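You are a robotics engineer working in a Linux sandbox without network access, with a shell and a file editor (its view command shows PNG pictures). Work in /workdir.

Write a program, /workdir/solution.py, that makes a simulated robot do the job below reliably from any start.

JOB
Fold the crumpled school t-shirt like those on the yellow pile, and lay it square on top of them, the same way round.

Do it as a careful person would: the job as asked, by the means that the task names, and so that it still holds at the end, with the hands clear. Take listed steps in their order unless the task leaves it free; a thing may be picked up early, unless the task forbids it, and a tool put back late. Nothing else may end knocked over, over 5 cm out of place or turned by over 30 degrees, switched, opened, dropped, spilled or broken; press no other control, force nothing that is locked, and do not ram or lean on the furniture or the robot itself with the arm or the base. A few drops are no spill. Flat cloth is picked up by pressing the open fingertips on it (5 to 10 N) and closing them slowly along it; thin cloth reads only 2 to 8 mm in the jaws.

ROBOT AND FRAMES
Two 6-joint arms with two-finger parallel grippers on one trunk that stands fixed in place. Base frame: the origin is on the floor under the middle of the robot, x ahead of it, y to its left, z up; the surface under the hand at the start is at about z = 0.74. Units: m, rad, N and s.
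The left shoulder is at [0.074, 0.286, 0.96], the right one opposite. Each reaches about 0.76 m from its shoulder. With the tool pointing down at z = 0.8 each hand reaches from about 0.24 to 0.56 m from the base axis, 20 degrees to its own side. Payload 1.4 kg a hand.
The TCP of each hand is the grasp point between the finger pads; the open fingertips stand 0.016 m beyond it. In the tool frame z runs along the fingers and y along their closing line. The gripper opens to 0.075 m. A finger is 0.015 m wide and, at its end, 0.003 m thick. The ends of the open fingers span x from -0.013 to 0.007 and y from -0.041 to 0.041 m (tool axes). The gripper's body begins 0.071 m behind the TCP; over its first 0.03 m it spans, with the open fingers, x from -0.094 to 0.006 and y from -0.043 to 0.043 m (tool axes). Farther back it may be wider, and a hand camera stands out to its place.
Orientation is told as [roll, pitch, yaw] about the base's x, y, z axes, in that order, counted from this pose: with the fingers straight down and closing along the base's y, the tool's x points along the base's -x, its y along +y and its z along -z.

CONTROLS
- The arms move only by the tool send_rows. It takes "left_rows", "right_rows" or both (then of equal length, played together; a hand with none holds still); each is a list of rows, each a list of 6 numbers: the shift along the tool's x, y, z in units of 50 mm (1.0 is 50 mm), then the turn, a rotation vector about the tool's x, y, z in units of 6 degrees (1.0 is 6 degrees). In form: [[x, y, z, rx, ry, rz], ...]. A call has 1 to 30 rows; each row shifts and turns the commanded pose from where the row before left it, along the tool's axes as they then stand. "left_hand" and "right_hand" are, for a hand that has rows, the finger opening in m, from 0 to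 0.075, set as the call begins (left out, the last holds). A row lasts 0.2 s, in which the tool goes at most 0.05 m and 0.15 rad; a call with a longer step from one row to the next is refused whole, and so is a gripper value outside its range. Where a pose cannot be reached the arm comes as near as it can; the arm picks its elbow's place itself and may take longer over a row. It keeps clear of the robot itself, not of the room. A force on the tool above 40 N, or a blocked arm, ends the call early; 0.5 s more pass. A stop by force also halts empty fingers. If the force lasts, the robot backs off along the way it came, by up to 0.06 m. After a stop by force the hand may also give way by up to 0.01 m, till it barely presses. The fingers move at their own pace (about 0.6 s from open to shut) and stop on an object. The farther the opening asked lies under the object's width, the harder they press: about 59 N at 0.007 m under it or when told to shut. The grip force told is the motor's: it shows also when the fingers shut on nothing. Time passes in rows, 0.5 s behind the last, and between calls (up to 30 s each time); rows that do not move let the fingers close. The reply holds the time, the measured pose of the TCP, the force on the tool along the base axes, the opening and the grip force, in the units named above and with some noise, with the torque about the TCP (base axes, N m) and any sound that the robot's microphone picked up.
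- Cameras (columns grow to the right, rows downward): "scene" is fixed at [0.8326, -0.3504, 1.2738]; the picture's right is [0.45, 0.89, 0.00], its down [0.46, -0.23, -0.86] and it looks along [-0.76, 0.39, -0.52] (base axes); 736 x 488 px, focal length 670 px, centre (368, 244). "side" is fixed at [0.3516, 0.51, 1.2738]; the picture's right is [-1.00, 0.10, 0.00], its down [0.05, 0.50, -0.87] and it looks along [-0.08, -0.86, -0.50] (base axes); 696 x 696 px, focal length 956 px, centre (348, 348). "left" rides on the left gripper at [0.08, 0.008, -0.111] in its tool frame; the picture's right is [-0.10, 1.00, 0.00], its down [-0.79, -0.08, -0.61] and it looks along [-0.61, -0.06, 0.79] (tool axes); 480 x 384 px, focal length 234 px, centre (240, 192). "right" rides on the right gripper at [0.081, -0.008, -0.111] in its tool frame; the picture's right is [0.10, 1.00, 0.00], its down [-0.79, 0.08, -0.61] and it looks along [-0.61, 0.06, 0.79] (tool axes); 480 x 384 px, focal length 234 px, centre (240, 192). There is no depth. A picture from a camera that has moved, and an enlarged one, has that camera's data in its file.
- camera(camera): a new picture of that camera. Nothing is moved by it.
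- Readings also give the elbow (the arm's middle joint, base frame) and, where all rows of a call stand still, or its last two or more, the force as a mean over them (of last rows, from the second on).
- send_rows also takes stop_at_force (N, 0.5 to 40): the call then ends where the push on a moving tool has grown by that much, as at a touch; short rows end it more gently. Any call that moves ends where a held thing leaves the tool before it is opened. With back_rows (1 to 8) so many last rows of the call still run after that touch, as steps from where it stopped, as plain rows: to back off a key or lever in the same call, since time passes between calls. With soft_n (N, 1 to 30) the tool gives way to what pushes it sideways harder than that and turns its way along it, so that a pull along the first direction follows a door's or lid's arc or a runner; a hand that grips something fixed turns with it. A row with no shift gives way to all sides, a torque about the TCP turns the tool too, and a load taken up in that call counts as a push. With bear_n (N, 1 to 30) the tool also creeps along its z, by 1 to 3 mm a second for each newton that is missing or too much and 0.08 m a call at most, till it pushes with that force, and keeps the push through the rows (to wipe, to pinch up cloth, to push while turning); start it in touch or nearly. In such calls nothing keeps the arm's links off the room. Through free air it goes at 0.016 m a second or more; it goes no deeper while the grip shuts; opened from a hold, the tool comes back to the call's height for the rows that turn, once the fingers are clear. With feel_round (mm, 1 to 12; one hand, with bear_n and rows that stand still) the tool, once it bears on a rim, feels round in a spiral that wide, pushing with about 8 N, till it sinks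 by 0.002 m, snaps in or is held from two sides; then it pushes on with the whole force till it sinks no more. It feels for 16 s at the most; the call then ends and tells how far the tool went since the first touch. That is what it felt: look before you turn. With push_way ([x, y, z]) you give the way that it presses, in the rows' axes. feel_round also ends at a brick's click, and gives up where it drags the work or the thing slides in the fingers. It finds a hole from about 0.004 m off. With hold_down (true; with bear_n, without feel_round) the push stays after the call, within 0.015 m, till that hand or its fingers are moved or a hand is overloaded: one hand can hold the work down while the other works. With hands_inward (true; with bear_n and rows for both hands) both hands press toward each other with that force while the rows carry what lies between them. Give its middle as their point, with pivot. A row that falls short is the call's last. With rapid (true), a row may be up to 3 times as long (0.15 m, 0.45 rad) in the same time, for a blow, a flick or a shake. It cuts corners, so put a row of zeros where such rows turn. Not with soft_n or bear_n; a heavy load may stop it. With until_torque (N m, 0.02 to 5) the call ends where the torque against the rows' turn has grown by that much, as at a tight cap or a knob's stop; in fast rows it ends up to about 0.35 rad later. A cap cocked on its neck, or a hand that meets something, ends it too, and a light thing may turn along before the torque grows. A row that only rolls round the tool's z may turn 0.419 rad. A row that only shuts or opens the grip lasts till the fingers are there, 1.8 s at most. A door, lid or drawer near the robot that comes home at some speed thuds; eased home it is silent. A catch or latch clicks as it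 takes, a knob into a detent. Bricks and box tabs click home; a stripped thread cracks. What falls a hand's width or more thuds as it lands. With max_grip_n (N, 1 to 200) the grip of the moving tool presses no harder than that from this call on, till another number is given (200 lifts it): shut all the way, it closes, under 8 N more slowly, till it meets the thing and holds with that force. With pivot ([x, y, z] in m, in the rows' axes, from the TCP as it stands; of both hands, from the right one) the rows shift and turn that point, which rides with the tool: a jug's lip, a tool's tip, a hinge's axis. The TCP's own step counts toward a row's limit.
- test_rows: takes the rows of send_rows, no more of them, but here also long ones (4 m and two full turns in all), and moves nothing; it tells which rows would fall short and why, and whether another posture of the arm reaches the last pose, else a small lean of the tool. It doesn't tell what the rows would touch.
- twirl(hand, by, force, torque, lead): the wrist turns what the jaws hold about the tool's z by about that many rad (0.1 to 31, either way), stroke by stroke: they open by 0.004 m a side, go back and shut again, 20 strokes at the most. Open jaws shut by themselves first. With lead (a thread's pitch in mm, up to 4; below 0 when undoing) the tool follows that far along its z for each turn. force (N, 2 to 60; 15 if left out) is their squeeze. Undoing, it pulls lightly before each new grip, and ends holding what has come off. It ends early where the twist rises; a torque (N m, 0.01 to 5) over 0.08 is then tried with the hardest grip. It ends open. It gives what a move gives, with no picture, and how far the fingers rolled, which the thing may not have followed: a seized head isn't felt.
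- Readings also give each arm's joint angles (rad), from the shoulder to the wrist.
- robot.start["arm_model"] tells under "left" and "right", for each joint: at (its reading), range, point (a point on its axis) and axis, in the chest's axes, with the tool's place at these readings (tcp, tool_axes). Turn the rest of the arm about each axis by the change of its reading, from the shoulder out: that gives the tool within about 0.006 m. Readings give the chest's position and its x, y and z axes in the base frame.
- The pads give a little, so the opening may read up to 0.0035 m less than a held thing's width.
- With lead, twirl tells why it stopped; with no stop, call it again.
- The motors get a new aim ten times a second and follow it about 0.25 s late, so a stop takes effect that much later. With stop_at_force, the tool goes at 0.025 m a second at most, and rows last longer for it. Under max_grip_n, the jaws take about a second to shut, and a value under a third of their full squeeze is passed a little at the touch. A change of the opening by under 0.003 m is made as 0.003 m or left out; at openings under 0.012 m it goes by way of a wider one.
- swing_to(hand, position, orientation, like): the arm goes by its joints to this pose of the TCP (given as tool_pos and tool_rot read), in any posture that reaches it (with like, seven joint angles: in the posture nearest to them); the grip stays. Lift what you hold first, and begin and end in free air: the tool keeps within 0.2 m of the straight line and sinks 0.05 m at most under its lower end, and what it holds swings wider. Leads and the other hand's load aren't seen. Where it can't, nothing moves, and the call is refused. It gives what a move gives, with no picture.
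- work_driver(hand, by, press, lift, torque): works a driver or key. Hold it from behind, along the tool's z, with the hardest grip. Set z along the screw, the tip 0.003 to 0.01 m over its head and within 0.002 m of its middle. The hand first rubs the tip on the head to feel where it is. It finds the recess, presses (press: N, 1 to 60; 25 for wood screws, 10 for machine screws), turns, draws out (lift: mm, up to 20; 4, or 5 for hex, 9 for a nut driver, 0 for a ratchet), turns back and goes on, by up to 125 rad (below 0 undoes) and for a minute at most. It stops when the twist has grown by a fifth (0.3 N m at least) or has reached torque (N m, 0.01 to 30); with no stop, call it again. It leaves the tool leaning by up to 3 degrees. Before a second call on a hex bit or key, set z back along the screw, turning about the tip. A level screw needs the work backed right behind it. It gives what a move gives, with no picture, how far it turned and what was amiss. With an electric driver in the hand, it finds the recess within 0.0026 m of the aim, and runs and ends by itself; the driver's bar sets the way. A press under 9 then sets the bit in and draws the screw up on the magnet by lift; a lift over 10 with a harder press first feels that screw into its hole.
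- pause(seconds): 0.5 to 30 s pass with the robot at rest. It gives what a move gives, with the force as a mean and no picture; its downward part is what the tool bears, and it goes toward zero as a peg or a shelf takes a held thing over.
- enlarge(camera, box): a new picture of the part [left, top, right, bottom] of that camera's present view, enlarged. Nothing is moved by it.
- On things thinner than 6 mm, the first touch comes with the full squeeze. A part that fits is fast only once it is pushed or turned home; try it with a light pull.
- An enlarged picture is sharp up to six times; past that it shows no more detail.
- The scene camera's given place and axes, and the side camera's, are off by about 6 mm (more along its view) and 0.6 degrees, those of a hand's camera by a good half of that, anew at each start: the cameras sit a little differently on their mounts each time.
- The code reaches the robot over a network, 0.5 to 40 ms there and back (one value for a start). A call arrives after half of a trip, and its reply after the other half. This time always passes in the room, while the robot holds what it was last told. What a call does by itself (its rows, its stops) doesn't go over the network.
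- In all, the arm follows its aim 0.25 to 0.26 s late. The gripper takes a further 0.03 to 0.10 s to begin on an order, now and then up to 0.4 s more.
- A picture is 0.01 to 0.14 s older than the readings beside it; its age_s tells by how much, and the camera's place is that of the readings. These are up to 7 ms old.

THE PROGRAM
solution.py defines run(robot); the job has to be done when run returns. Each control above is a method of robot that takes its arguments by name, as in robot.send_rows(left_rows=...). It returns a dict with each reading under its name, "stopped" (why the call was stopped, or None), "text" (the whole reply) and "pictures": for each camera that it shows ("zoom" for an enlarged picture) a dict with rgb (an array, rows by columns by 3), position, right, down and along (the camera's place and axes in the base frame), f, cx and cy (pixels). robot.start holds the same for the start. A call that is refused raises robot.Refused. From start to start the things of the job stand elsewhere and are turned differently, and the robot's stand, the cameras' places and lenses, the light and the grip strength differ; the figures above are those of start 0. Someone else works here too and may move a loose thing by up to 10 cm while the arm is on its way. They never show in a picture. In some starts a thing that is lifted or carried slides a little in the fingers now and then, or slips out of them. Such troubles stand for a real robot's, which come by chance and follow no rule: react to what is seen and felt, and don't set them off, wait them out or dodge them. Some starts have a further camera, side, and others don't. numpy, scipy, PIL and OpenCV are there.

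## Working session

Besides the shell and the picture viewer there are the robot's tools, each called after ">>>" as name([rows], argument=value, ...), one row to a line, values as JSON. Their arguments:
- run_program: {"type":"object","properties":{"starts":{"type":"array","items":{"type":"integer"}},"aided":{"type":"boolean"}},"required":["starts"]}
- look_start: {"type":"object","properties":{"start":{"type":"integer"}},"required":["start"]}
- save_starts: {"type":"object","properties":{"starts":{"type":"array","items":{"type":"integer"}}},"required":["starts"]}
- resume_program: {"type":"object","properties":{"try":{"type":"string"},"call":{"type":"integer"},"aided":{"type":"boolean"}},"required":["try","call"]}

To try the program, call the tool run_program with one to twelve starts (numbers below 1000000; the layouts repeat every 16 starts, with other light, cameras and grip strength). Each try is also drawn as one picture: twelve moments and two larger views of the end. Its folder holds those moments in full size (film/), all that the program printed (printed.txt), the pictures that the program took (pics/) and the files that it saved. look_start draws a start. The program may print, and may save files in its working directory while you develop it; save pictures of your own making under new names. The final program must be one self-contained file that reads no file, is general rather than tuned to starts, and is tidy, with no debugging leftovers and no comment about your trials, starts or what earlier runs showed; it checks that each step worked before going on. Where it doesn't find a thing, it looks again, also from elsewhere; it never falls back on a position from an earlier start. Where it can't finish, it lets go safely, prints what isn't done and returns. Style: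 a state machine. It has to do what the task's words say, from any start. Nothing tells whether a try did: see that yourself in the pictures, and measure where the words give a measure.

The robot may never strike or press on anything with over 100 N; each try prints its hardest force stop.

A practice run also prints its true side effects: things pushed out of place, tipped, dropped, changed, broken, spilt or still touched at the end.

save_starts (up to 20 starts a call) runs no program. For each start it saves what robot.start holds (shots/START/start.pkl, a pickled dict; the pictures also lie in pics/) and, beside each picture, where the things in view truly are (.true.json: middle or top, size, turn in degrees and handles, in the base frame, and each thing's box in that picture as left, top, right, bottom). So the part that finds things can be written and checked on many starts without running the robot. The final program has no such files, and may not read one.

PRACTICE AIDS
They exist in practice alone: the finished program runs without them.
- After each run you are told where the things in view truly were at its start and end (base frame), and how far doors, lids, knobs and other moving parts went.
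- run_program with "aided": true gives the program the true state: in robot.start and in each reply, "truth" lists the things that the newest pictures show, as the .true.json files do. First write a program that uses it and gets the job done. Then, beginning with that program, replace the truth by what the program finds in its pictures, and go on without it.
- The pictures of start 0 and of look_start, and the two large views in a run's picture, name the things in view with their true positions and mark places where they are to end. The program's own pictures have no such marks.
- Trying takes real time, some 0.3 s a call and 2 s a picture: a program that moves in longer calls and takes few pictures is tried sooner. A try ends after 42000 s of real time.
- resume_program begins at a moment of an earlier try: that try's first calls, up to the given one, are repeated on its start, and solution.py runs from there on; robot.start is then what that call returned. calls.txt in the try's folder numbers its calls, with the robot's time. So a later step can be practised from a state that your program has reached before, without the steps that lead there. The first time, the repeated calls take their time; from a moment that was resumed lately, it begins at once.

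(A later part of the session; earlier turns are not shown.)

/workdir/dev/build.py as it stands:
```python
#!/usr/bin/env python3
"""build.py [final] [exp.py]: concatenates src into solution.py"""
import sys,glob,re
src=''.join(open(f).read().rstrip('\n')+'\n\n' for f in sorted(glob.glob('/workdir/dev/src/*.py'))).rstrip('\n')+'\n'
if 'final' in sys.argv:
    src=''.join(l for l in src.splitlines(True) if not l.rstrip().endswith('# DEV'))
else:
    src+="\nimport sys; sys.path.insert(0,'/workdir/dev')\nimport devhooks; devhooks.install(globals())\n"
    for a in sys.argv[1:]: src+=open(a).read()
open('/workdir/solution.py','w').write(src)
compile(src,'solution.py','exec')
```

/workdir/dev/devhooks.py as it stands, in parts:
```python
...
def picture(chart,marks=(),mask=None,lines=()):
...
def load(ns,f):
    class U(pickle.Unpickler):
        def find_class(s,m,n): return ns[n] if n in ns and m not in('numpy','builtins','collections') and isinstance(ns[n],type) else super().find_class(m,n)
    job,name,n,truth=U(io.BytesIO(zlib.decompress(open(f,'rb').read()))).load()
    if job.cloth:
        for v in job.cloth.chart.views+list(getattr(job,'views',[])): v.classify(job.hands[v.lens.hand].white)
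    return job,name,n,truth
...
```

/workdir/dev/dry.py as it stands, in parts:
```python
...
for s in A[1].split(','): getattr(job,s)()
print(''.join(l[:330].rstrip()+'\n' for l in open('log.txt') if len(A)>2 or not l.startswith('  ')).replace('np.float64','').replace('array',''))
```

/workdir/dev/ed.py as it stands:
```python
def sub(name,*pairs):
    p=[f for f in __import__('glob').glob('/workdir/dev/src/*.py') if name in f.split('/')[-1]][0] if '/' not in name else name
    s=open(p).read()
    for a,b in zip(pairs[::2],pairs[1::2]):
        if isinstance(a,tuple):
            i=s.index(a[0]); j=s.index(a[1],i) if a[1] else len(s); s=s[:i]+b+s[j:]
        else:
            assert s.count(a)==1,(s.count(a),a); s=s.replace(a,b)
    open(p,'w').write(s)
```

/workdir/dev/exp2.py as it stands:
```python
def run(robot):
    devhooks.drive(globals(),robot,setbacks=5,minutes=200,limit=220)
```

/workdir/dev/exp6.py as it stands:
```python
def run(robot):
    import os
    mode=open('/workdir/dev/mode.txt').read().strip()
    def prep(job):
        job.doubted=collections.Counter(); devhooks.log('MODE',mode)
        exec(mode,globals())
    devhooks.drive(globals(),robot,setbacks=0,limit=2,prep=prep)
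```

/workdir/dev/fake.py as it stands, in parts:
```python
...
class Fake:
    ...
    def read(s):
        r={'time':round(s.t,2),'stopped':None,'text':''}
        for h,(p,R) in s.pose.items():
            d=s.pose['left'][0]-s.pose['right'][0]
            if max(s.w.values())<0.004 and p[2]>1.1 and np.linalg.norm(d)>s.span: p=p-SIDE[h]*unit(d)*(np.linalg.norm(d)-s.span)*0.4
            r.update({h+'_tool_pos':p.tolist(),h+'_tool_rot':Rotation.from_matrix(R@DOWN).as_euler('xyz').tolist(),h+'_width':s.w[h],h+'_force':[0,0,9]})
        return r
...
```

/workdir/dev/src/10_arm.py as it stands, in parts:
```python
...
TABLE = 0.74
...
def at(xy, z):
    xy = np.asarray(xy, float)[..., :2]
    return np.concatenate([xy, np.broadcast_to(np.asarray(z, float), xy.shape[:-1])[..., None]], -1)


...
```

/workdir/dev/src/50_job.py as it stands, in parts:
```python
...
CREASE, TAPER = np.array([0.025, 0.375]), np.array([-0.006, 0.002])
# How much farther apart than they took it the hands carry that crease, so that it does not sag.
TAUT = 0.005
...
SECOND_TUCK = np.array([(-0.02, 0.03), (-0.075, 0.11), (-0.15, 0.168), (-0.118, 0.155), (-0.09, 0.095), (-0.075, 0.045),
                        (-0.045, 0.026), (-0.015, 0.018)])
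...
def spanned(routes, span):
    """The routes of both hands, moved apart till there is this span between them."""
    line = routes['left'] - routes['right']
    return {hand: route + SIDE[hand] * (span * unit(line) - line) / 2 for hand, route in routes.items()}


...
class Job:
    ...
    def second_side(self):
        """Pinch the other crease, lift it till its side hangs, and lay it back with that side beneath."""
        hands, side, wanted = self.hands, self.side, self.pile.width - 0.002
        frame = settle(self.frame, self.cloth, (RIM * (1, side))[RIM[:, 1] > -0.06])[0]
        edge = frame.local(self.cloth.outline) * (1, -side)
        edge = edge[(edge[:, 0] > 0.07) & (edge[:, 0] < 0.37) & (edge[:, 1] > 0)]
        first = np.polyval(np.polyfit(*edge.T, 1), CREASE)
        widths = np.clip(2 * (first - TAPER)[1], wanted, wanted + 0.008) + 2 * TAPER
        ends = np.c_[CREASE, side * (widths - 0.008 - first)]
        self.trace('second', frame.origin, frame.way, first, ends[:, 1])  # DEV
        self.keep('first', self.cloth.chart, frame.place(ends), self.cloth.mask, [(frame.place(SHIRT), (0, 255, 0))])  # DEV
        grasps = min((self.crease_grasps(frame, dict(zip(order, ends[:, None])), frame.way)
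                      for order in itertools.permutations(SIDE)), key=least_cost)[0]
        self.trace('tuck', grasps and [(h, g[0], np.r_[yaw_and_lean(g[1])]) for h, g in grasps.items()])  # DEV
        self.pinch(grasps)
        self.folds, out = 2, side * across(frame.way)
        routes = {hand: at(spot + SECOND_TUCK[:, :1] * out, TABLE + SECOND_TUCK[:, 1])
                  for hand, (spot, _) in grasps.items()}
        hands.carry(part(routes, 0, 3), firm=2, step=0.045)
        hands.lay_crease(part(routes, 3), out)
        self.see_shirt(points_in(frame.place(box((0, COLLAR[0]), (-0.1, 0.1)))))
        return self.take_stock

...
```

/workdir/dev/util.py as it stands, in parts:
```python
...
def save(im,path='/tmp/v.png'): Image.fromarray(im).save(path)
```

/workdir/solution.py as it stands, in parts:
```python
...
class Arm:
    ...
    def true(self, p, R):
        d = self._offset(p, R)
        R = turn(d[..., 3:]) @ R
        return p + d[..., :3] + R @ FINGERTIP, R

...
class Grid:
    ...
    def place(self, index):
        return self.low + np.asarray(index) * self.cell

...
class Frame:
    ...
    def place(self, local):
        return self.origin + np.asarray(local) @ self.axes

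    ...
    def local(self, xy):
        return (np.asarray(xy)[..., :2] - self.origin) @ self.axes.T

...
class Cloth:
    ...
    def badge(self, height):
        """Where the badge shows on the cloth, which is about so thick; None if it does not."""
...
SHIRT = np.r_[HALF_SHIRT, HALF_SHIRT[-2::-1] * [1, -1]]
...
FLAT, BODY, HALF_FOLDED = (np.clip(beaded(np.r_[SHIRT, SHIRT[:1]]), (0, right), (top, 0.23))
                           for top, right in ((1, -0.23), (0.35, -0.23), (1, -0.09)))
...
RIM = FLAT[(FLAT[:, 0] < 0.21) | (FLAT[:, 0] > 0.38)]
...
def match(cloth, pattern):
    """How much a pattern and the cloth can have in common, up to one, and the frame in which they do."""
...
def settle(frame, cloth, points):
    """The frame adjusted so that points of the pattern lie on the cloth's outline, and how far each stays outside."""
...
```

```bash
cd /workdir && cat > dev/halfcmp.py <<'E'
import sys,numpy as np; sys.path.insert(0,'/workdir/dev'); import devhooks,cv2
from PIL import Image
ns={'__name__':'sol'}; exec(open('/workdir/solution.py').read(),ns); globals().update({k:v for k,v in ns.items() if k!='run'})
T=[]
for f in sys.argv[1:]:
    job,name,n,truth=devhooks.load(ns,f); c=job.cloth
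    fit,frame,side=max([match(c,HALF_FOLDED*(1,s))+(s,) for s in(1,-1)],key=rating)
    frame=settle(frame,c,(RIM*(1,side))[RIM[:,1]>-0.06])[0]; e=frame.local(c.outline)*(1,-side)
    prof=[e[(abs(e[:,0]-x)<.005)&(e[:,1]>0),1].max() for x in (.025,.1,.2,.28,.34,.375)]
    print(f[-45:],round(fit,3),np.array(prof),'badge',frame.local(c.badge(.004))*(1,-side))
    T.append(Image.fromarray(devhooks.picture(c.chart,[],c.mask,[(frame.place(SHIRT),(0,255,0))])).crop((40,40,380,380)).resize((480,480)))
out=Image.new('RGB',(480*len(T),480))
for i,t in enumerate(T): out.paste(t,(480*i,0))
out.save('/tmp/v.png')
E
python dev/halfcmp.py runs/036_start83/state_0140_take_stock.z runs/040_start83/state_0140_take_stock.z; python -c "
from PIL import Image
a=Image.open('/tmp/v.png'); b=Image.open('/workdir/runs/040_start83/film.png'); b=b.resize((1500,int(b.height*1500/b.width))); c=Image.open('/workdir/runs/040_start83/m0126_stock.png').resize((480,480))
o=Image.new('RGB',(1500,480+b.height)); o.paste(a,(0,0)); o.paste(c,(960,0)); o.paste(b,(0,480)); o.save('/tmp/v.png')"
```

```text
runs/036_start83/state_0140_take_stock.z 0.914 [0.086 0.096 0.104 0.109 0.112 0.103] badge [0.284 0.001]
runs/040_start83/state_0140_take_stock.z 0.939 [0.084 0.091 0.098 0.1   0.101 0.097] badge [0.282 0.001]
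```

View /tmp/v.png

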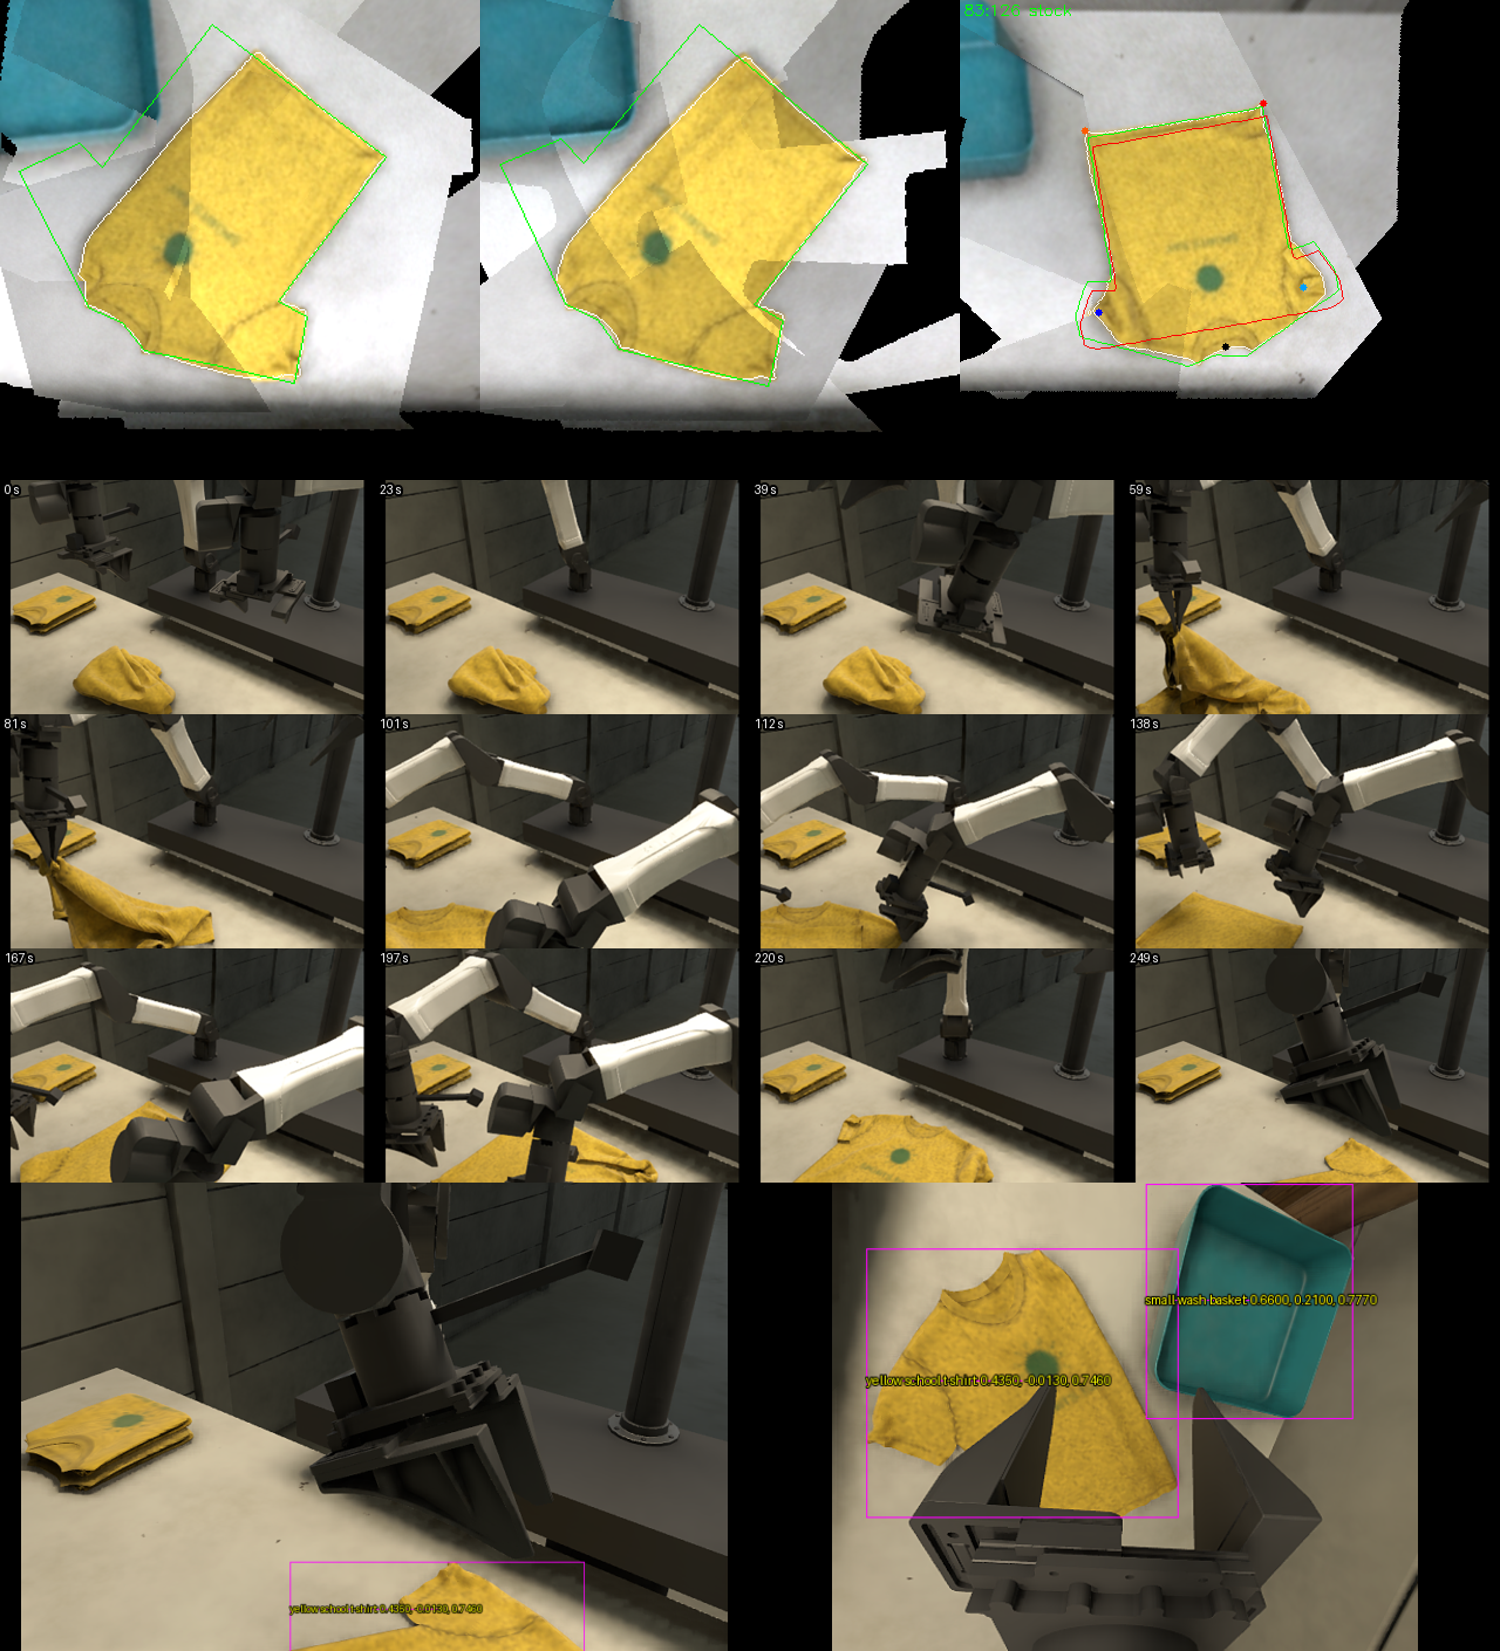

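```bash
cd /workdir && python - <<'E'
import sys; sys.path.insert(0,'/workdir/dev')
from ed import sub
sub('50_job',"""        routes = {hand: at(spot + SECOND_TUCK[:, :1] * out, TABLE + SECOND_TUCK[:, 1])
                  for hand, (spot, _) in grasps.items()}
""","""        routes = spanned({hand: at(spot + SECOND_TUCK[:, :1] * out, TABLE + SECOND_TUCK[:, 1])
                          for hand, (spot, _) in grasps.items()}, hands.span + TAUT)
""","# How much farther apart than they took it the hands carry that crease","# How much farther apart than they took it the hands carry such a crease")
sub('/workdir/dev/exp6.py','limit=2','limit=5')
E
echo "TAUT=0.011" > dev/mode.txt; python dev/build.py dev/exp6.py
```

```text
(no output)
```

>>> resume_program(try="036_start83", call=126, aided=true)

```text
start 83: the program ran to its end; ended at 267 s after 25 calls; force stops 0; side effects: none; picture: runs/041_start83/film.png
truly, at the start (base frame, m): yellow school t-shirt middle [0.411, -0.283, 0.77], its own corners (two of the hem, then the upper outer ends) [[0.375, -0.276, 0.741], [0.377, -0.217, 0.742], [0.363, -0.256, 0.763], [0.445, -0.278, 0.741]], the middle of its top edge [0.437, -0.215, 0.743], 21% lying open; folded school t-shirt middle [0.305, -0.715, 0.771], turned -89.0 degrees; folded school t-shirt middle [0.315, -0.711, 0.75], turned -91.0 degrees
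truly, at the end (base frame, m): yellow school t-shirt middle [0.451, 0.016, 0.749], its own corners (two of the hem, then the upper outer ends) [[0.609, -0.155, 0.742], [0.625, -0.106, 0.742], [0.373, 0.079, 0.741], [0.394, 0.103, 0.752]], the middle of its top edge [0.294, 0.126, 0.747], 50% lying open
                                     ^^^^^^^^^^
  File "solution.py", line 1452, in spent
    return max(self.hands.time / ROBOT_TIME, (time.time() - self.began) / REAL_TIME)
                                                            ^^^^^^^^^^
AttributeError: 'Job' object has no attribute 'began'

take_stock the shirt is not folded
```

```bash
cd /workdir; sed -i 's/job.doubted=collections.Counter();/job.doubted=collections.Counter(); job.began=time.time(); job.offsets=[];/' dev/exp6.py; grep -E "half|second|packet|^ +1(3[0-4]|4[0-9])" runs/041_start83/log.txt | sed -E 's/np.float64//g; s/array//g; s/ +/ /g' | cut -c1-220; python dev/halfcmp.py runs/041_start83/state_0140_take_stock.z; python -c "
from PIL import Image; import glob
a=Image.open('/tmp/v.png'); o=Image.new('RGB',(1440,480)); o.paste(a,(0,0))
for i,f in enumerate([glob.glob('/workdir/runs/041_start83/m*packet.png')[0],'/workdir/runs/036_start83/m0151_packet.png']): o.paste(Image.open(f).crop((60,60,360,360)).resize((480,480)),(480+480*i,0))
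o.save('/tmp/v.png')"
```

```text
 130 230.3s dt1.8 real24 l n1 tip[ 0.254 -0.16 0.749] lag[-4. -3. 6.] F[-2.9, 5.7, 3.8] w0.0032 | r n1 tip[ 0.609 -0.093 0.746] lag[6. 3. 6.] F[-4.3, -1.1, 4.6] w0.0027 ['max_grip_n', 'right_hand', 'left_hand'] 
 131 235.4s dt5.1 real101 l n22 tip[ 0.13 -0.127 1.12 ] lag[ 5. -6. 1.] F[1.9, 3.8, -5.4] w0.003 | r n22 tip[ 0.407 -0.355 1.117] lag[-2. 4. -3.] F[-2.5, -0.2, -1.3] w0.0025 [] 
 132 240.2s dt4.8 real108 l n20 tip[0.366 0.165 0.757] lag[10. -3. -0.] F[-0.7, -1.9, 1.8] w0.003 | r n20 tip[ 0.649 -0.078 0.761] lag[ 8. -8. 3.] F[-2.1, 2.0, 1.7] w0.0025 [] 
 133 241.1s dt0.9 real13 l n1 tip[0.353 0.172 0.759] lag[-7. 5. 1.] F[-1.2, -1.0, -0.1] w0.0251 | r n1 tip[ 0.66 -0.085 0.764] lag[ 15. -11. 5.] F[-6.8, -2.2, 0.7] w0.0245 ['right_hand', 'left_hand'] 
 134 243.0s dt1.9 real11 l n6 tip[0.366 0.195 0.847] lag[-6. 6. -1.] F[-1.1, -0.2, -1.6] w0.0251 | r n6 tip[ 0.672 -0.063 0.851] lag[ 14. -12. 3.] F[7.5, 2.5, -0.8] w0.0245 [] 
[140 248s 296] half 0.933 1 [ 0.622 -0.136] [-0.766 0.643] [0.29 0.004]
[140 248s 296] STATE second_side
[140 248s 296] second [ 0.62 -0.125] [-0.796 0.605] [0.089 0.103] [0.077 0.079]
 141 251.7s dt3.6 real3 l n8 tip[0.274 0.039 0.812] lag[1. 0. 2.] F[1.5, -0.3, 1.5] w0.0395 | r n8 tip[ 0.552 -0.172 0.811] lag[-1. -1. 1.] F[9.3, 0.7, -1.1] w0.0403 ['rapid', 'left_hand', 'right_hand'] 
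 142 252.9s dt1.2 real5 l n3 tip[0.275 0.038 0.744] lag[ 2. -1. 1.] F[-3.4, 3.1, 5.6] w0.0395 | r n3 tip[ 0.55 -0.173 0.745] lag[-3. -1. 1.] F[1.7, 0.1, 1.5] w0.0403 [] 
 143 253.8s dt0.9 real15 l n2 tip[0.275 0.038 0.744] lag[ 2. -1. 0.] F[-0.9, 0.9, 6.9] w0.0395 | r n2 tip[ 0.55 -0.173 0.742] lag[-3. -2. -3.] F[-3.9, 0.3, 4.3] w0.0403 ['bear_n'] 
 144 255.6s dt1.8 real34 l n1 tip[0.273 0.038 0.744] lag[ 0. -1. 6.] F[-1.3, 2.3, 7.4] w0.0032 | r n1 tip[ 0.551 -0.172 0.742] lag[-2. -0. 6.] F[-4.4, -1.0, 4.5] w0.003 ['max_grip_n', 'right_hand', 'left_hand'] 
 145 258.4s dt2.8 real51 l n10 tip[0.364 0.158 0.91 ] lag[ 3. -3. 2.] F[0.6, 0.6, -1.5] w0.0032 | r n10 tip[ 0.644 -0.057 0.91 ] lag[-3. -3. 2.] F[-6.1, -1.9, -1.5] w0.003 [] 
 146 261.8s dt3.4 real68 l n13 tip[0.279 0.055 0.759] lag[0. 1. 1.] F[-1.9, 3.4, 1.9] w0.0032 | r n13 tip[ 0.566 -0.159 0.758] lag[ 1. 3. -0.] F[4.4, 1.1, -2.2] w0.003 [] 
 147 262.7s dt0.9 real16 l n1 tip[0.278 0.055 0.76 ] lag[-1. 1. 2.] F[-1.7, 1.7, 0.5] w0.0253 | r n1 tip[ 0.566 -0.16 0.757] lag[ 0. 1. -0.] F[3.1, 1.2, -1.5] w0.0251 ['right_hand', 'left_hand'] 
 148 264.1s dt1.4 real20 l n4 tip[0.262 0.035 0.849] lag[-2. 2. 1.] F[-0.4, -0.9, -2.5] w0.0253 | r n4 tip[ 0.55 -0.18 0.845] lag[-0. 2. -2.] F[-2.3, 0.8, -0.6] w0.0251 [] 
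 149 267.3s dt3.2 real3 l n12 tip[0.258 0.093 1.197] lag[-1. 1. -2.] F[1.5, -1.0, 1.4] w0.075 | r n12 tip[ 0.372 -0.05 1.161] lag[-1. -1. -1.] F[2.4, -0.5, 1.0] w0.075 ['rapid', 'left_hand', 'right_hand'] 
[151 267s 513] packet [0.46 0.007] [-0.768 0.641] [0.42 0.171 0.998 0.011] [0.078 0.008] 0.759731304762865
[151 267s 513] packet truth [[0.609, -0.155, 0.742], [0.625, -0.106, 0.742], [0.373, 0.079, 0.741], [0.394, 0.103, 0.752]] [0.294, 0.126, 0.747] 0.5 0.772 {}
 packet, grace = self.packet, 0.0 if self.spent < 0.5 else 0.005
PATH first_side second_side
runs/041_start83/state_0140_take_stock.z 0.933 [0.081 0.091 0.097 0.101 0.102 0.098] badge [0.282 0.003]
```

View /tmp/v.png

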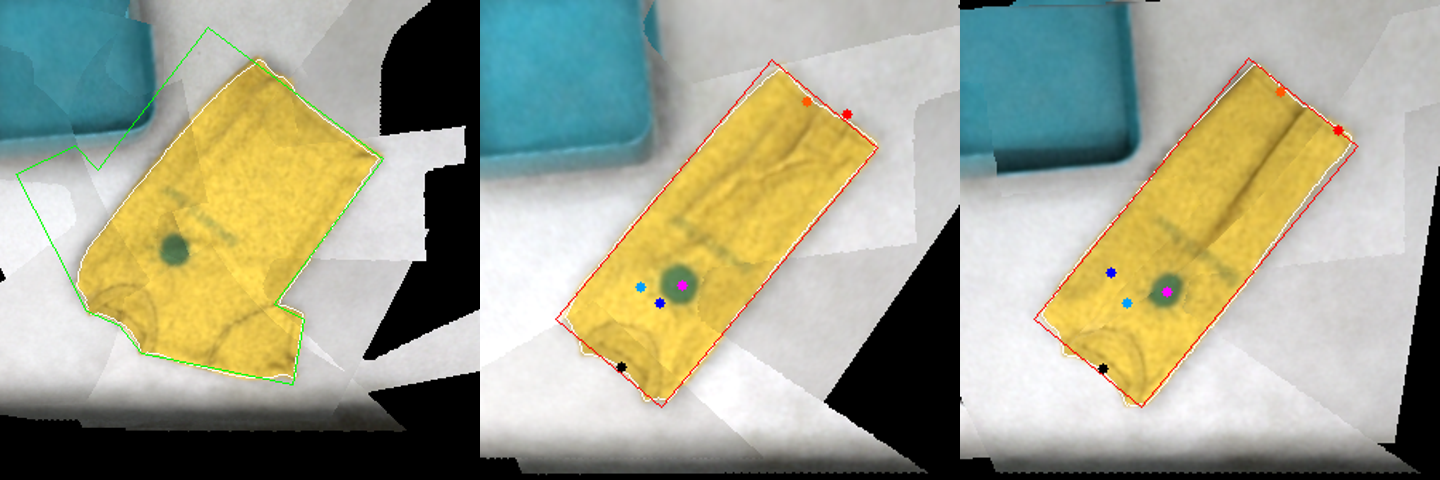

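```bash
cd /workdir; grep -n "^TAUT" dev/src/50_job.py; python dev/build.py dev/exp2.py; timeout 560 dev/dryall.sh 0 1 2 3 5 6 7 8 9 10 12 19
```

```text
11:TAUT = 0.005
== 0: 0 bad, 0 arms; None None sum 2840.7254 robot time 254 cpu 39 
PATH survey take_tip start_afresh trail trail try_span lay_down take_corners spread lay_down take_hem lay_flat first_side second_side roll stage stage stack square_up square_up smooth square_up
== 1: 0 bad, 0 arms; None None sum 2839.2611 robot time 275 cpu 40 
PATH survey take_tip start_afresh trail trail try_span lay_down take_corners spread lay_down take_hem lay_flat first_side second_side roll stage stage stage stack square_up square_up smooth square_up
== 2: 5 bad, 0 arms; None None sum 2808.0578 robot time 244 cpu 39 
PATH survey take_tip start_afresh trail trail try_span lay_down take_corners spread lay_down take_hem lay_flat first_side second_side roll stage stage stack square_up smooth square_up
== 3: 0 bad, 0 arms; None None sum 2777.5734 robot time 264 cpu 40 
PATH survey take_tip start_afresh trail trail try_span lay_down take_corners spread lay_down take_hem lay_flat first_side second_side roll stage stage stage stack square_up smooth square_up
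== 5: 0 bad, 0 arms; None None sum 2812.266 robot time 269 cpu 34 
PATH survey take_tip start_afresh trail trail try_span lay_down take_corners spread lay_down take_hem lay_flat first_side second_side roll stage stage stage stack square_up square_up smooth square_up
== 6: 0 bad, 1 arms; None None sum 2912.2581 robot time 267 cpu 35 
PATH survey take_tip start_afresh trail trail try_span lay_down take_corners spread lay_down take_hem lay_flat first_side second_side roll stage stage stage stack square_up square_up smooth square_up
== 7: 0 bad, 1 arms; None None sum 2884.4333 robot time 257 cpu 36 
PATH survey take_tip start_afresh trail trail try_span lay_down take_corners spread lay_down take_hem lay_flat first_side second_side roll stage stage stack square_up square_up smooth square_up
== 8: 0 bad, 0 arms; None None sum 2572.436 robot time 236 cpu 35 
PATH survey take_tip start_afresh trail trail try_span lay_down take_corners spread lay_down take_hem lay_flat first_side second_side roll stage stage stack square_up square_up smooth square_up
== 9: 5 bad, 0 arms; None None sum 2740.4745 robot time 241 cpu 32 
PATH survey take_tip start_afresh trail trail try_span lay_down take_corners spread lay_down take_hem lay_flat first_side second_side roll stage stage stack square_up smooth square_up
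== 10: 0 bad, 0 arms; None None sum 2670.7443 robot time 272 cpu 36 
PATH survey take_tip start_afresh trail trail try_span lay_down take_corners spread lay_down take_hem lay_flat first_side second_side roll stage stage stage stack square_up square_up smooth square_up
== 12: 1 bad, 0 arms; None None sum 2860.7529 robot time 256 cpu 35 
PATH survey take_tip start_afresh trail trail try_span lay_down take_corners spread lay_down take_hem lay_flat first_side second_side roll stage stage stage stack square_up square_up smooth square_up
== 19: 0 bad, 0 arms; None None sum 3363.8929 robot time 308 cpu 44 
PATH survey take_tip start_afresh trail trail try_span lay_down take_corners spread lay_down take_hem lay_flat turn_over spread lay_down take_hem lay_flat first_side second_side roll stage stage stack square_up square_up smooth square_up
```

```bash
cd /workdir && grep -h ARMS /tmp/fake_6.out /tmp/fake_7.out; grep -n "ARMS" dev/fake.py | cut -c1-260; python dev/build.py final && awk 'length>120{print FILENAME": "FNR": "length}' solution.py; grep -c DEV solution.py; python -m pyflakes solution.py 2>/dev/null; diff dev/final_v11.py solution.py
```

```text
ARMS 172.1 0.004
ARMS 172.8 0.004
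40:        if gap_between(*b).min()<0.004: print('ARMS',round(s.t,1),gap_between(*b).min().round(3))
0
46a47,48
> # An elbow that is less bent than this is near full stretch, where the force cannot be told from the joints' friction.
> BENT = 0.8
304c306
<         costs = 100 * np.maximum(0.02 - slack, 0) + 0.6 * np.maximum(0.8 - joints[..., 2], 0)
---
>         costs = 100 * np.maximum(0.02 - slack, 0) + np.maximum(BENT - joints[..., 2], 0)
443a446
>         cv2.polylines(hidden, [outline.astype(np.int32)], True, 1, 12)
838a842,845
>     @property
>     def span(self):
>         return np.linalg.norm(self.arms['left'].tip - self.arms['right'].tip)
> 
973c980
<         while lag < 0.014 and np.linalg.norm(left.tip - right.tip) < longest:
---
>         while lag < 0.014 and self.span < longest:
978c985
<         return np.linalg.norm(left.tip - right.tip) - 0.3 * lag
---
>         return self.span - 0.3 * lag
1120c1127
<                  - 4 * np.clip(slack, -0.5, 0).sum(1))
---
>                  + 2 * np.maximum(BENT - q[:, 0, 2], 0) - 4 * np.clip(slack, -0.5, 0).sum(1))
1189c1196
<         leans = np.radians(np.arange(-48, 49, 4))
---
>         leans = np.radians(np.arange(-44, 45, 4))
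1193c1200,1202
<         costs = np.where(slack > 0, 0.5 * leans ** 2 + 0.03 * q[..., 5] ** 2 + 2 * np.maximum(0.1 - slack, 0), np.inf)
---
>         costs = 0.5 * leans ** 2 + q[..., 4:] ** 2 @ (0.5, 0.03) + 2 * np.maximum(0.1 - slack, 0)
>         costs += 1.5 * np.maximum(BENT + 0.1 - q[..., 2], 0)
>         costs[(slack <= 0) | (q[..., 2] < BENT - 0.08)] = np.inf
1204c1213
<         limits = (-0.065, -0.042), (0.05, 0.042)
---
>         limits = (-0.075, -0.042), (0.05, 0.042)
1207c1216
<         for hand, offset in itertools.product(SIDE, (0, 0.02, 0.04, 0.06, 0.1)):
---
>         for hand, offset in itertools.product(SIDE, (0, 0.02, 0.04, 0.06, 0.1, 0.2)):
1218,1220c1227,1235
<         self.glide({hand: (tips[1:] + sunk * UP, axes[1:])}, step=0.03, swing=0.12, bear_n=force, touching=True)
<         lag = np.clip(at(tips[-1] - self.arms[hand].tip, 0.0), -0.015, 0.015)
<         self.glide({hand: (tips[-1] + sunk * UP + lag, axes[-1])}, bear_n=force, touching=True)
---
> 
>         def slide(tips, axes, **pace):
>             # A leaning tool that is drawn backwards must bear straight down, or its push holds it back.
>             backwards = unit(tips[-1] - self.arms[hand].tip) @ at(axes[-1][:, 2], 0.0) < -0.2
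>             way = {'push_way': (-UP @ self.arms[hand].aim[1]).tolist()} if backwards else {}
>             self.glide({hand: (tips + sunk * UP, axes)}, bear_n=force, touching=True, **way, **pace)
> 
>         slide(tips[1:], axes[1:], step=0.03, swing=0.12)
>         slide(tips[-1:] + np.clip(at(tips[-1] - self.arms[hand].tip, 0.0), -0.015, 0.015), axes[-1:])
1373a1389,1390
> # How much farther apart than they took it the hands carry such a crease, so that it does not sag.
> TAUT = 0.005
1392c1409
< ROBOT_TIME, REAL_TIME, STEP_LIMIT = 1500, 25000, 220
---
> ROBOT_TIME, REAL_TIME, STEP_LIMIT = 2100, 25000, 320
1404a1422,1427
> def spanned(routes, span):
>     """The routes of both hands, moved apart till there is this span between them."""
>     line = routes['left'] - routes['right']
>     return {hand: route + SIDE[hand] * (span * unit(line) - line) / 2 for hand, route in routes.items()}
> 
> 
1422c1445
<         self.undone = 'the shirt is not folded'
---
>         self.doubted, self.undone = collections.Counter(), 'the shirt is not folded'
1462c1485
<                 self.pile = find_pile(views + hands.look(points, [nearer_hand(points.mean(0))], least=3), self.table)
---
>                 self.pile = find_pile(hands.look(points, [nearer_hand(points.mean(0))], least=3), self.table)
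1654c1677
<         apart = np.clip(np.linalg.norm(hands['left'].tip - hands['right'].tip), 0.25, 0.43)
---
>         apart = np.clip(hands.span, 0.25, 0.43)
1785c1808
<         """Hang the shirt from the crease of one side, and lay it down with that side beneath."""
---
>         """Hang the shirt from the crease of a side, best one that has not failed, and lay it with that side beneath."""
1795c1818
<                     options.append((cost + effort + 15 * steep, side, site, routes, grasps))
---
>                     options.append((cost + effort + 15 * steep + 4 * self.doubted[side], side, site, routes, grasps))
1800c1823,1824
<         self.folds, self.ends = 1, None
---
>         self.folds, self.ends, routes = 1, None, spanned(routes, hands.span + TAUT)
>         self.doubted[side] += 1
1819,1820c1843,1844
<         routes = {hand: at(spot + SECOND_TUCK[:, :1] * out, TABLE + SECOND_TUCK[:, 1])
<                   for hand, (spot, _) in grasps.items()}
---
>         routes = spanned({hand: at(spot + SECOND_TUCK[:, :1] * out, TABLE + SECOND_TUCK[:, 1])
>                           for hand, (spot, _) in grasps.items()}, hands.span + TAUT)
1829a1854
>         self.doubted.clear()
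```

```bash
cd /workdir && cp solution.py dev/final_v12.py && rm -rf dev/src_v12 && cp -r dev/src dev/src_v12; ls shots/4 shots/4/pics; for r in 68 77 78; do python dev/resurvey.py runs/032_start$r 2>&1 | tail -4; python -c "
from PIL import Image
Image.open('/tmp/v.png').crop((0,0,1334,700)).resize((934,490)).save('/tmp/g$r.png')"; done; python - <<'E'
from PIL import Image; import glob,json
o=Image.new('RGB',(1868,1470))
for i,(r,s) in enumerate(((68,4),(77,13),(78,14))):
    o.paste(Image.open(f'/tmp/g{r}.png'),(0,490*i)); o.paste(Image.open(glob.glob(f'/workdir/shots/{s}/pics/*scene.png')[0]),(940,490*i))
    seen={}
    for f in glob.glob(f'/workdir/shots/{s}/pics/*.true.json'):
        d=json.load(open(f)); d=d if isinstance(d,list) else d.get('things',d)
        for t in d: seen[(t['name'],str(t.get('centre')))]=t.get('size')
    print(s,seen)
o.save('/tmp/v.png')
E
```

```text
shots/4:
pics
start.pkl

shots/4/pics:
000_left.json
000_left.png
000_left.true.json
000_right.json
000_right.png
000_right.true.json
000_scene.json
000_scene.png
000_scene.true.json
000_side.json
000_side.png
000_side.true.json
    own=[v for v in views if v.lens.hand==h]; arm.white=table_white(own)
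                                                        ~~~~~~~~~~~^^^^^
  File "<string>", line 462, in table_white
ValueError: need at least one array to concatenate
    own=[v for v in views if v.lens.hand==h]; arm.white=table_white(own)
                                                        ~~~~~~~~~~~^^^^^
  File "<string>", line 462, in table_white
ValueError: need at least one array to concatenate
    own=[v for v in views if v.lens.hand==h]; arm.white=table_white(own)
                                                        ~~~~~~~~~~~^^^^^
  File "<string>", line 462, in table_white
ValueError: need at least one array to concatenate
4 {('yellow school t-shirt', '[0.343, 0.374, 0.77]'): None}
13 {('yellow school t-shirt', '[0.356, 0.339, 0.77]'): None}
14 {('yellow school t-shirt', '[0.43, 0.334, 0.77]'): None}
```

View /tmp/v.png

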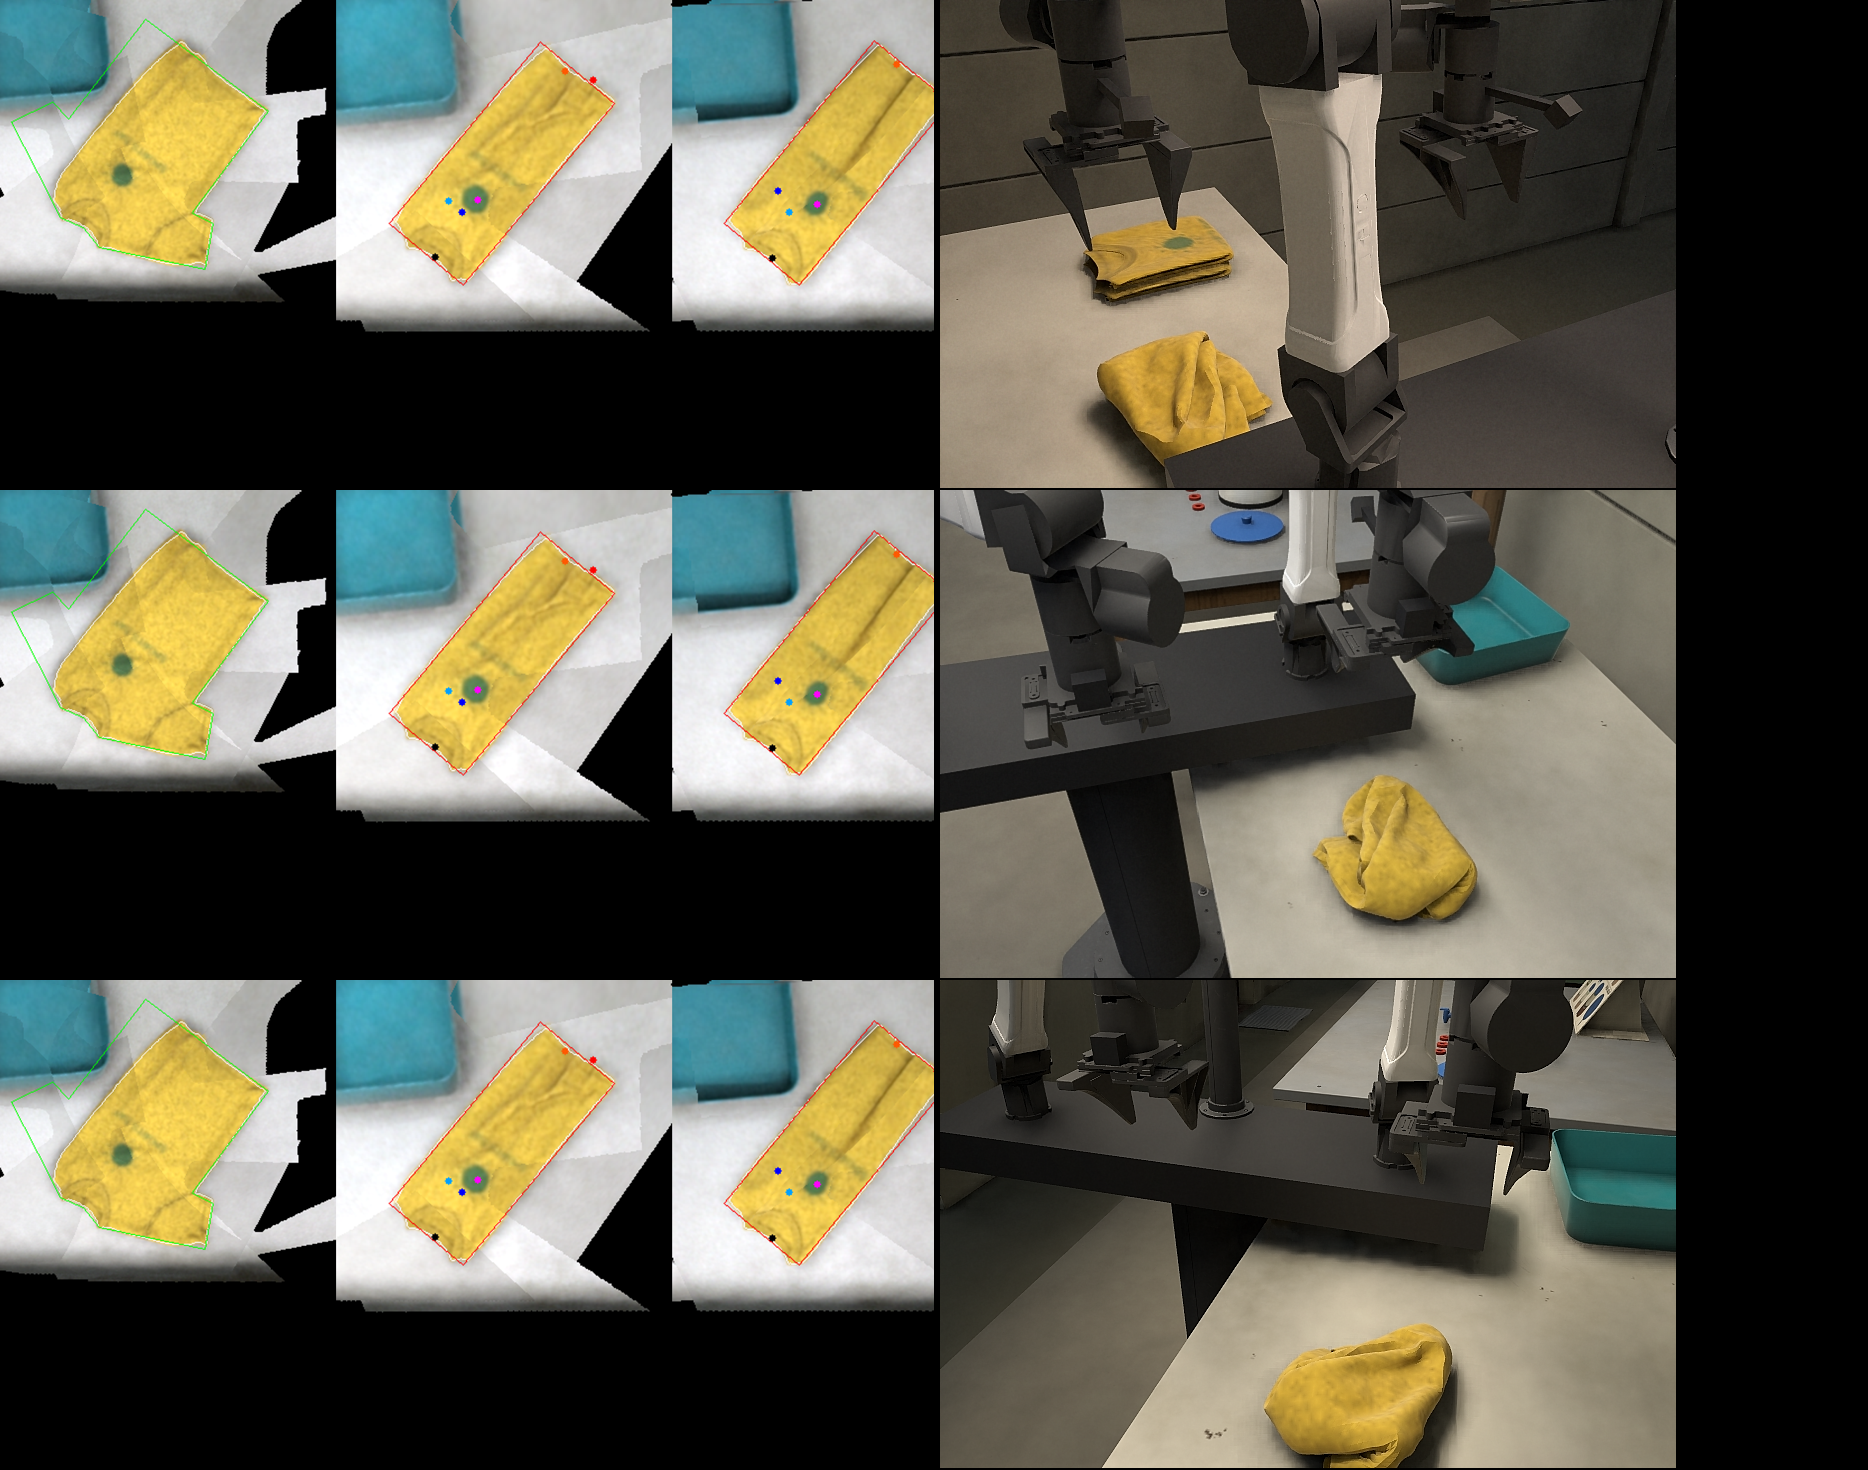

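>>> run_program(starts=[116,125,126])

```text
start 116: the program ran to its end; ended at 85 s after 91 calls; force stops 0; side effects: none; picture: runs/042_start116/film.png
truly, at the start (base frame, m): yellow school t-shirt middle [0.343, 0.374, 0.77], its own corners (two of the hem, then the upper outer ends) [[0.332, 0.339, 0.741], [0.274, 0.347, 0.742], [0.312, 0.329, 0.763], [0.343, 0.408, 0.741]], the middle of its top edge [0.279, 0.406, 0.743], 21% lying open
truly, at the end (base frame, m): yellow school t-shirt middle [0.343, 0.374, 0.77], its own corners (two of the hem, then the upper outer ends) [[0.332, 0.339, 0.741], [0.274, 0.347, 0.742], [0.312, 0.329, 0.763], [0.343, 0.408, 0.741]], the middle of its top edge [0.279, 0.406, 0.743], 21% lying open
setback: too little of the table is in reach of both hands
setback: too little of the table is in reach of both hands
setback: too little of the table is in reach of both hands
not done: the shirt is not folded

start 125: the program ran to its end; ended at 81 s after 85 calls; force stops 0; side effects: none; picture: runs/042_start125/film.png
truly, at the start (base frame, m): yellow school t-shirt middle [0.356, 0.339, 0.77], its own corners (two of the hem, then the upper outer ends) [[0.339, 0.307, 0.741], [0.283, 0.325, 0.742], [0.317, 0.301, 0.763], [0.361, 0.373, 0.741]], the middle of its top edge [0.299, 0.383, 0.743], 20% lying open
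truly, at the end (base frame, m): yellow school t-shirt middle [0.356, 0.339, 0.77], its own corners (two of the hem, then the upper outer ends) [[0.339, 0.307, 0.741], [0.283, 0.325, 0.742], [0.317, 0.301, 0.763], [0.361, 0.373, 0.741]], the middle of its top edge [0.299, 0.383, 0.743], 20% lying open
setback: too little of the table is in reach of both hands
setback: too little of the table is in reach of both hands
setback: too little of the table is in reach of both hands
not done: the shirt is not folded

start 126: the program ran to its end; ended at 80 s after 85 calls; force stops 0; side effects: none; picture: runs/042_start126/film.png
truly, at the start (base frame, m): yellow school t-shirt middle [0.43, 0.334, 0.77], its own corners (two of the hem, then the upper outer ends) [[0.405, 0.307, 0.741], [0.356, 0.339, 0.742], [0.383, 0.307, 0.763], [0.444, 0.365, 0.741]], the middle of its top edge [0.386, 0.39, 0.743], 21% lying open
truly, at the end (base frame, m): yellow school t-shirt middle [0.43, 0.334, 0.77], its own corners (two of the hem, then the upper outer ends) [[0.405, 0.307, 0.741], [0.356, 0.339, 0.742], [0.383, 0.307, 0.763], [0.444, 0.365, 0.741]], the middle of its top edge [0.386, 0.39, 0.743], 21% lying open
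setback: too little of the table is in reach of both hands
setback: too little of the table is in reach of both hands
setback: too little of the table is in reach of both hands
not done: the shirt is not folded
```

```bash
cd /workdir && cmp solution.py dev/final_v12.py; df -h /workdir | tail -1
```

```text
/dev/vda        252G   15G   67G  19% /
```

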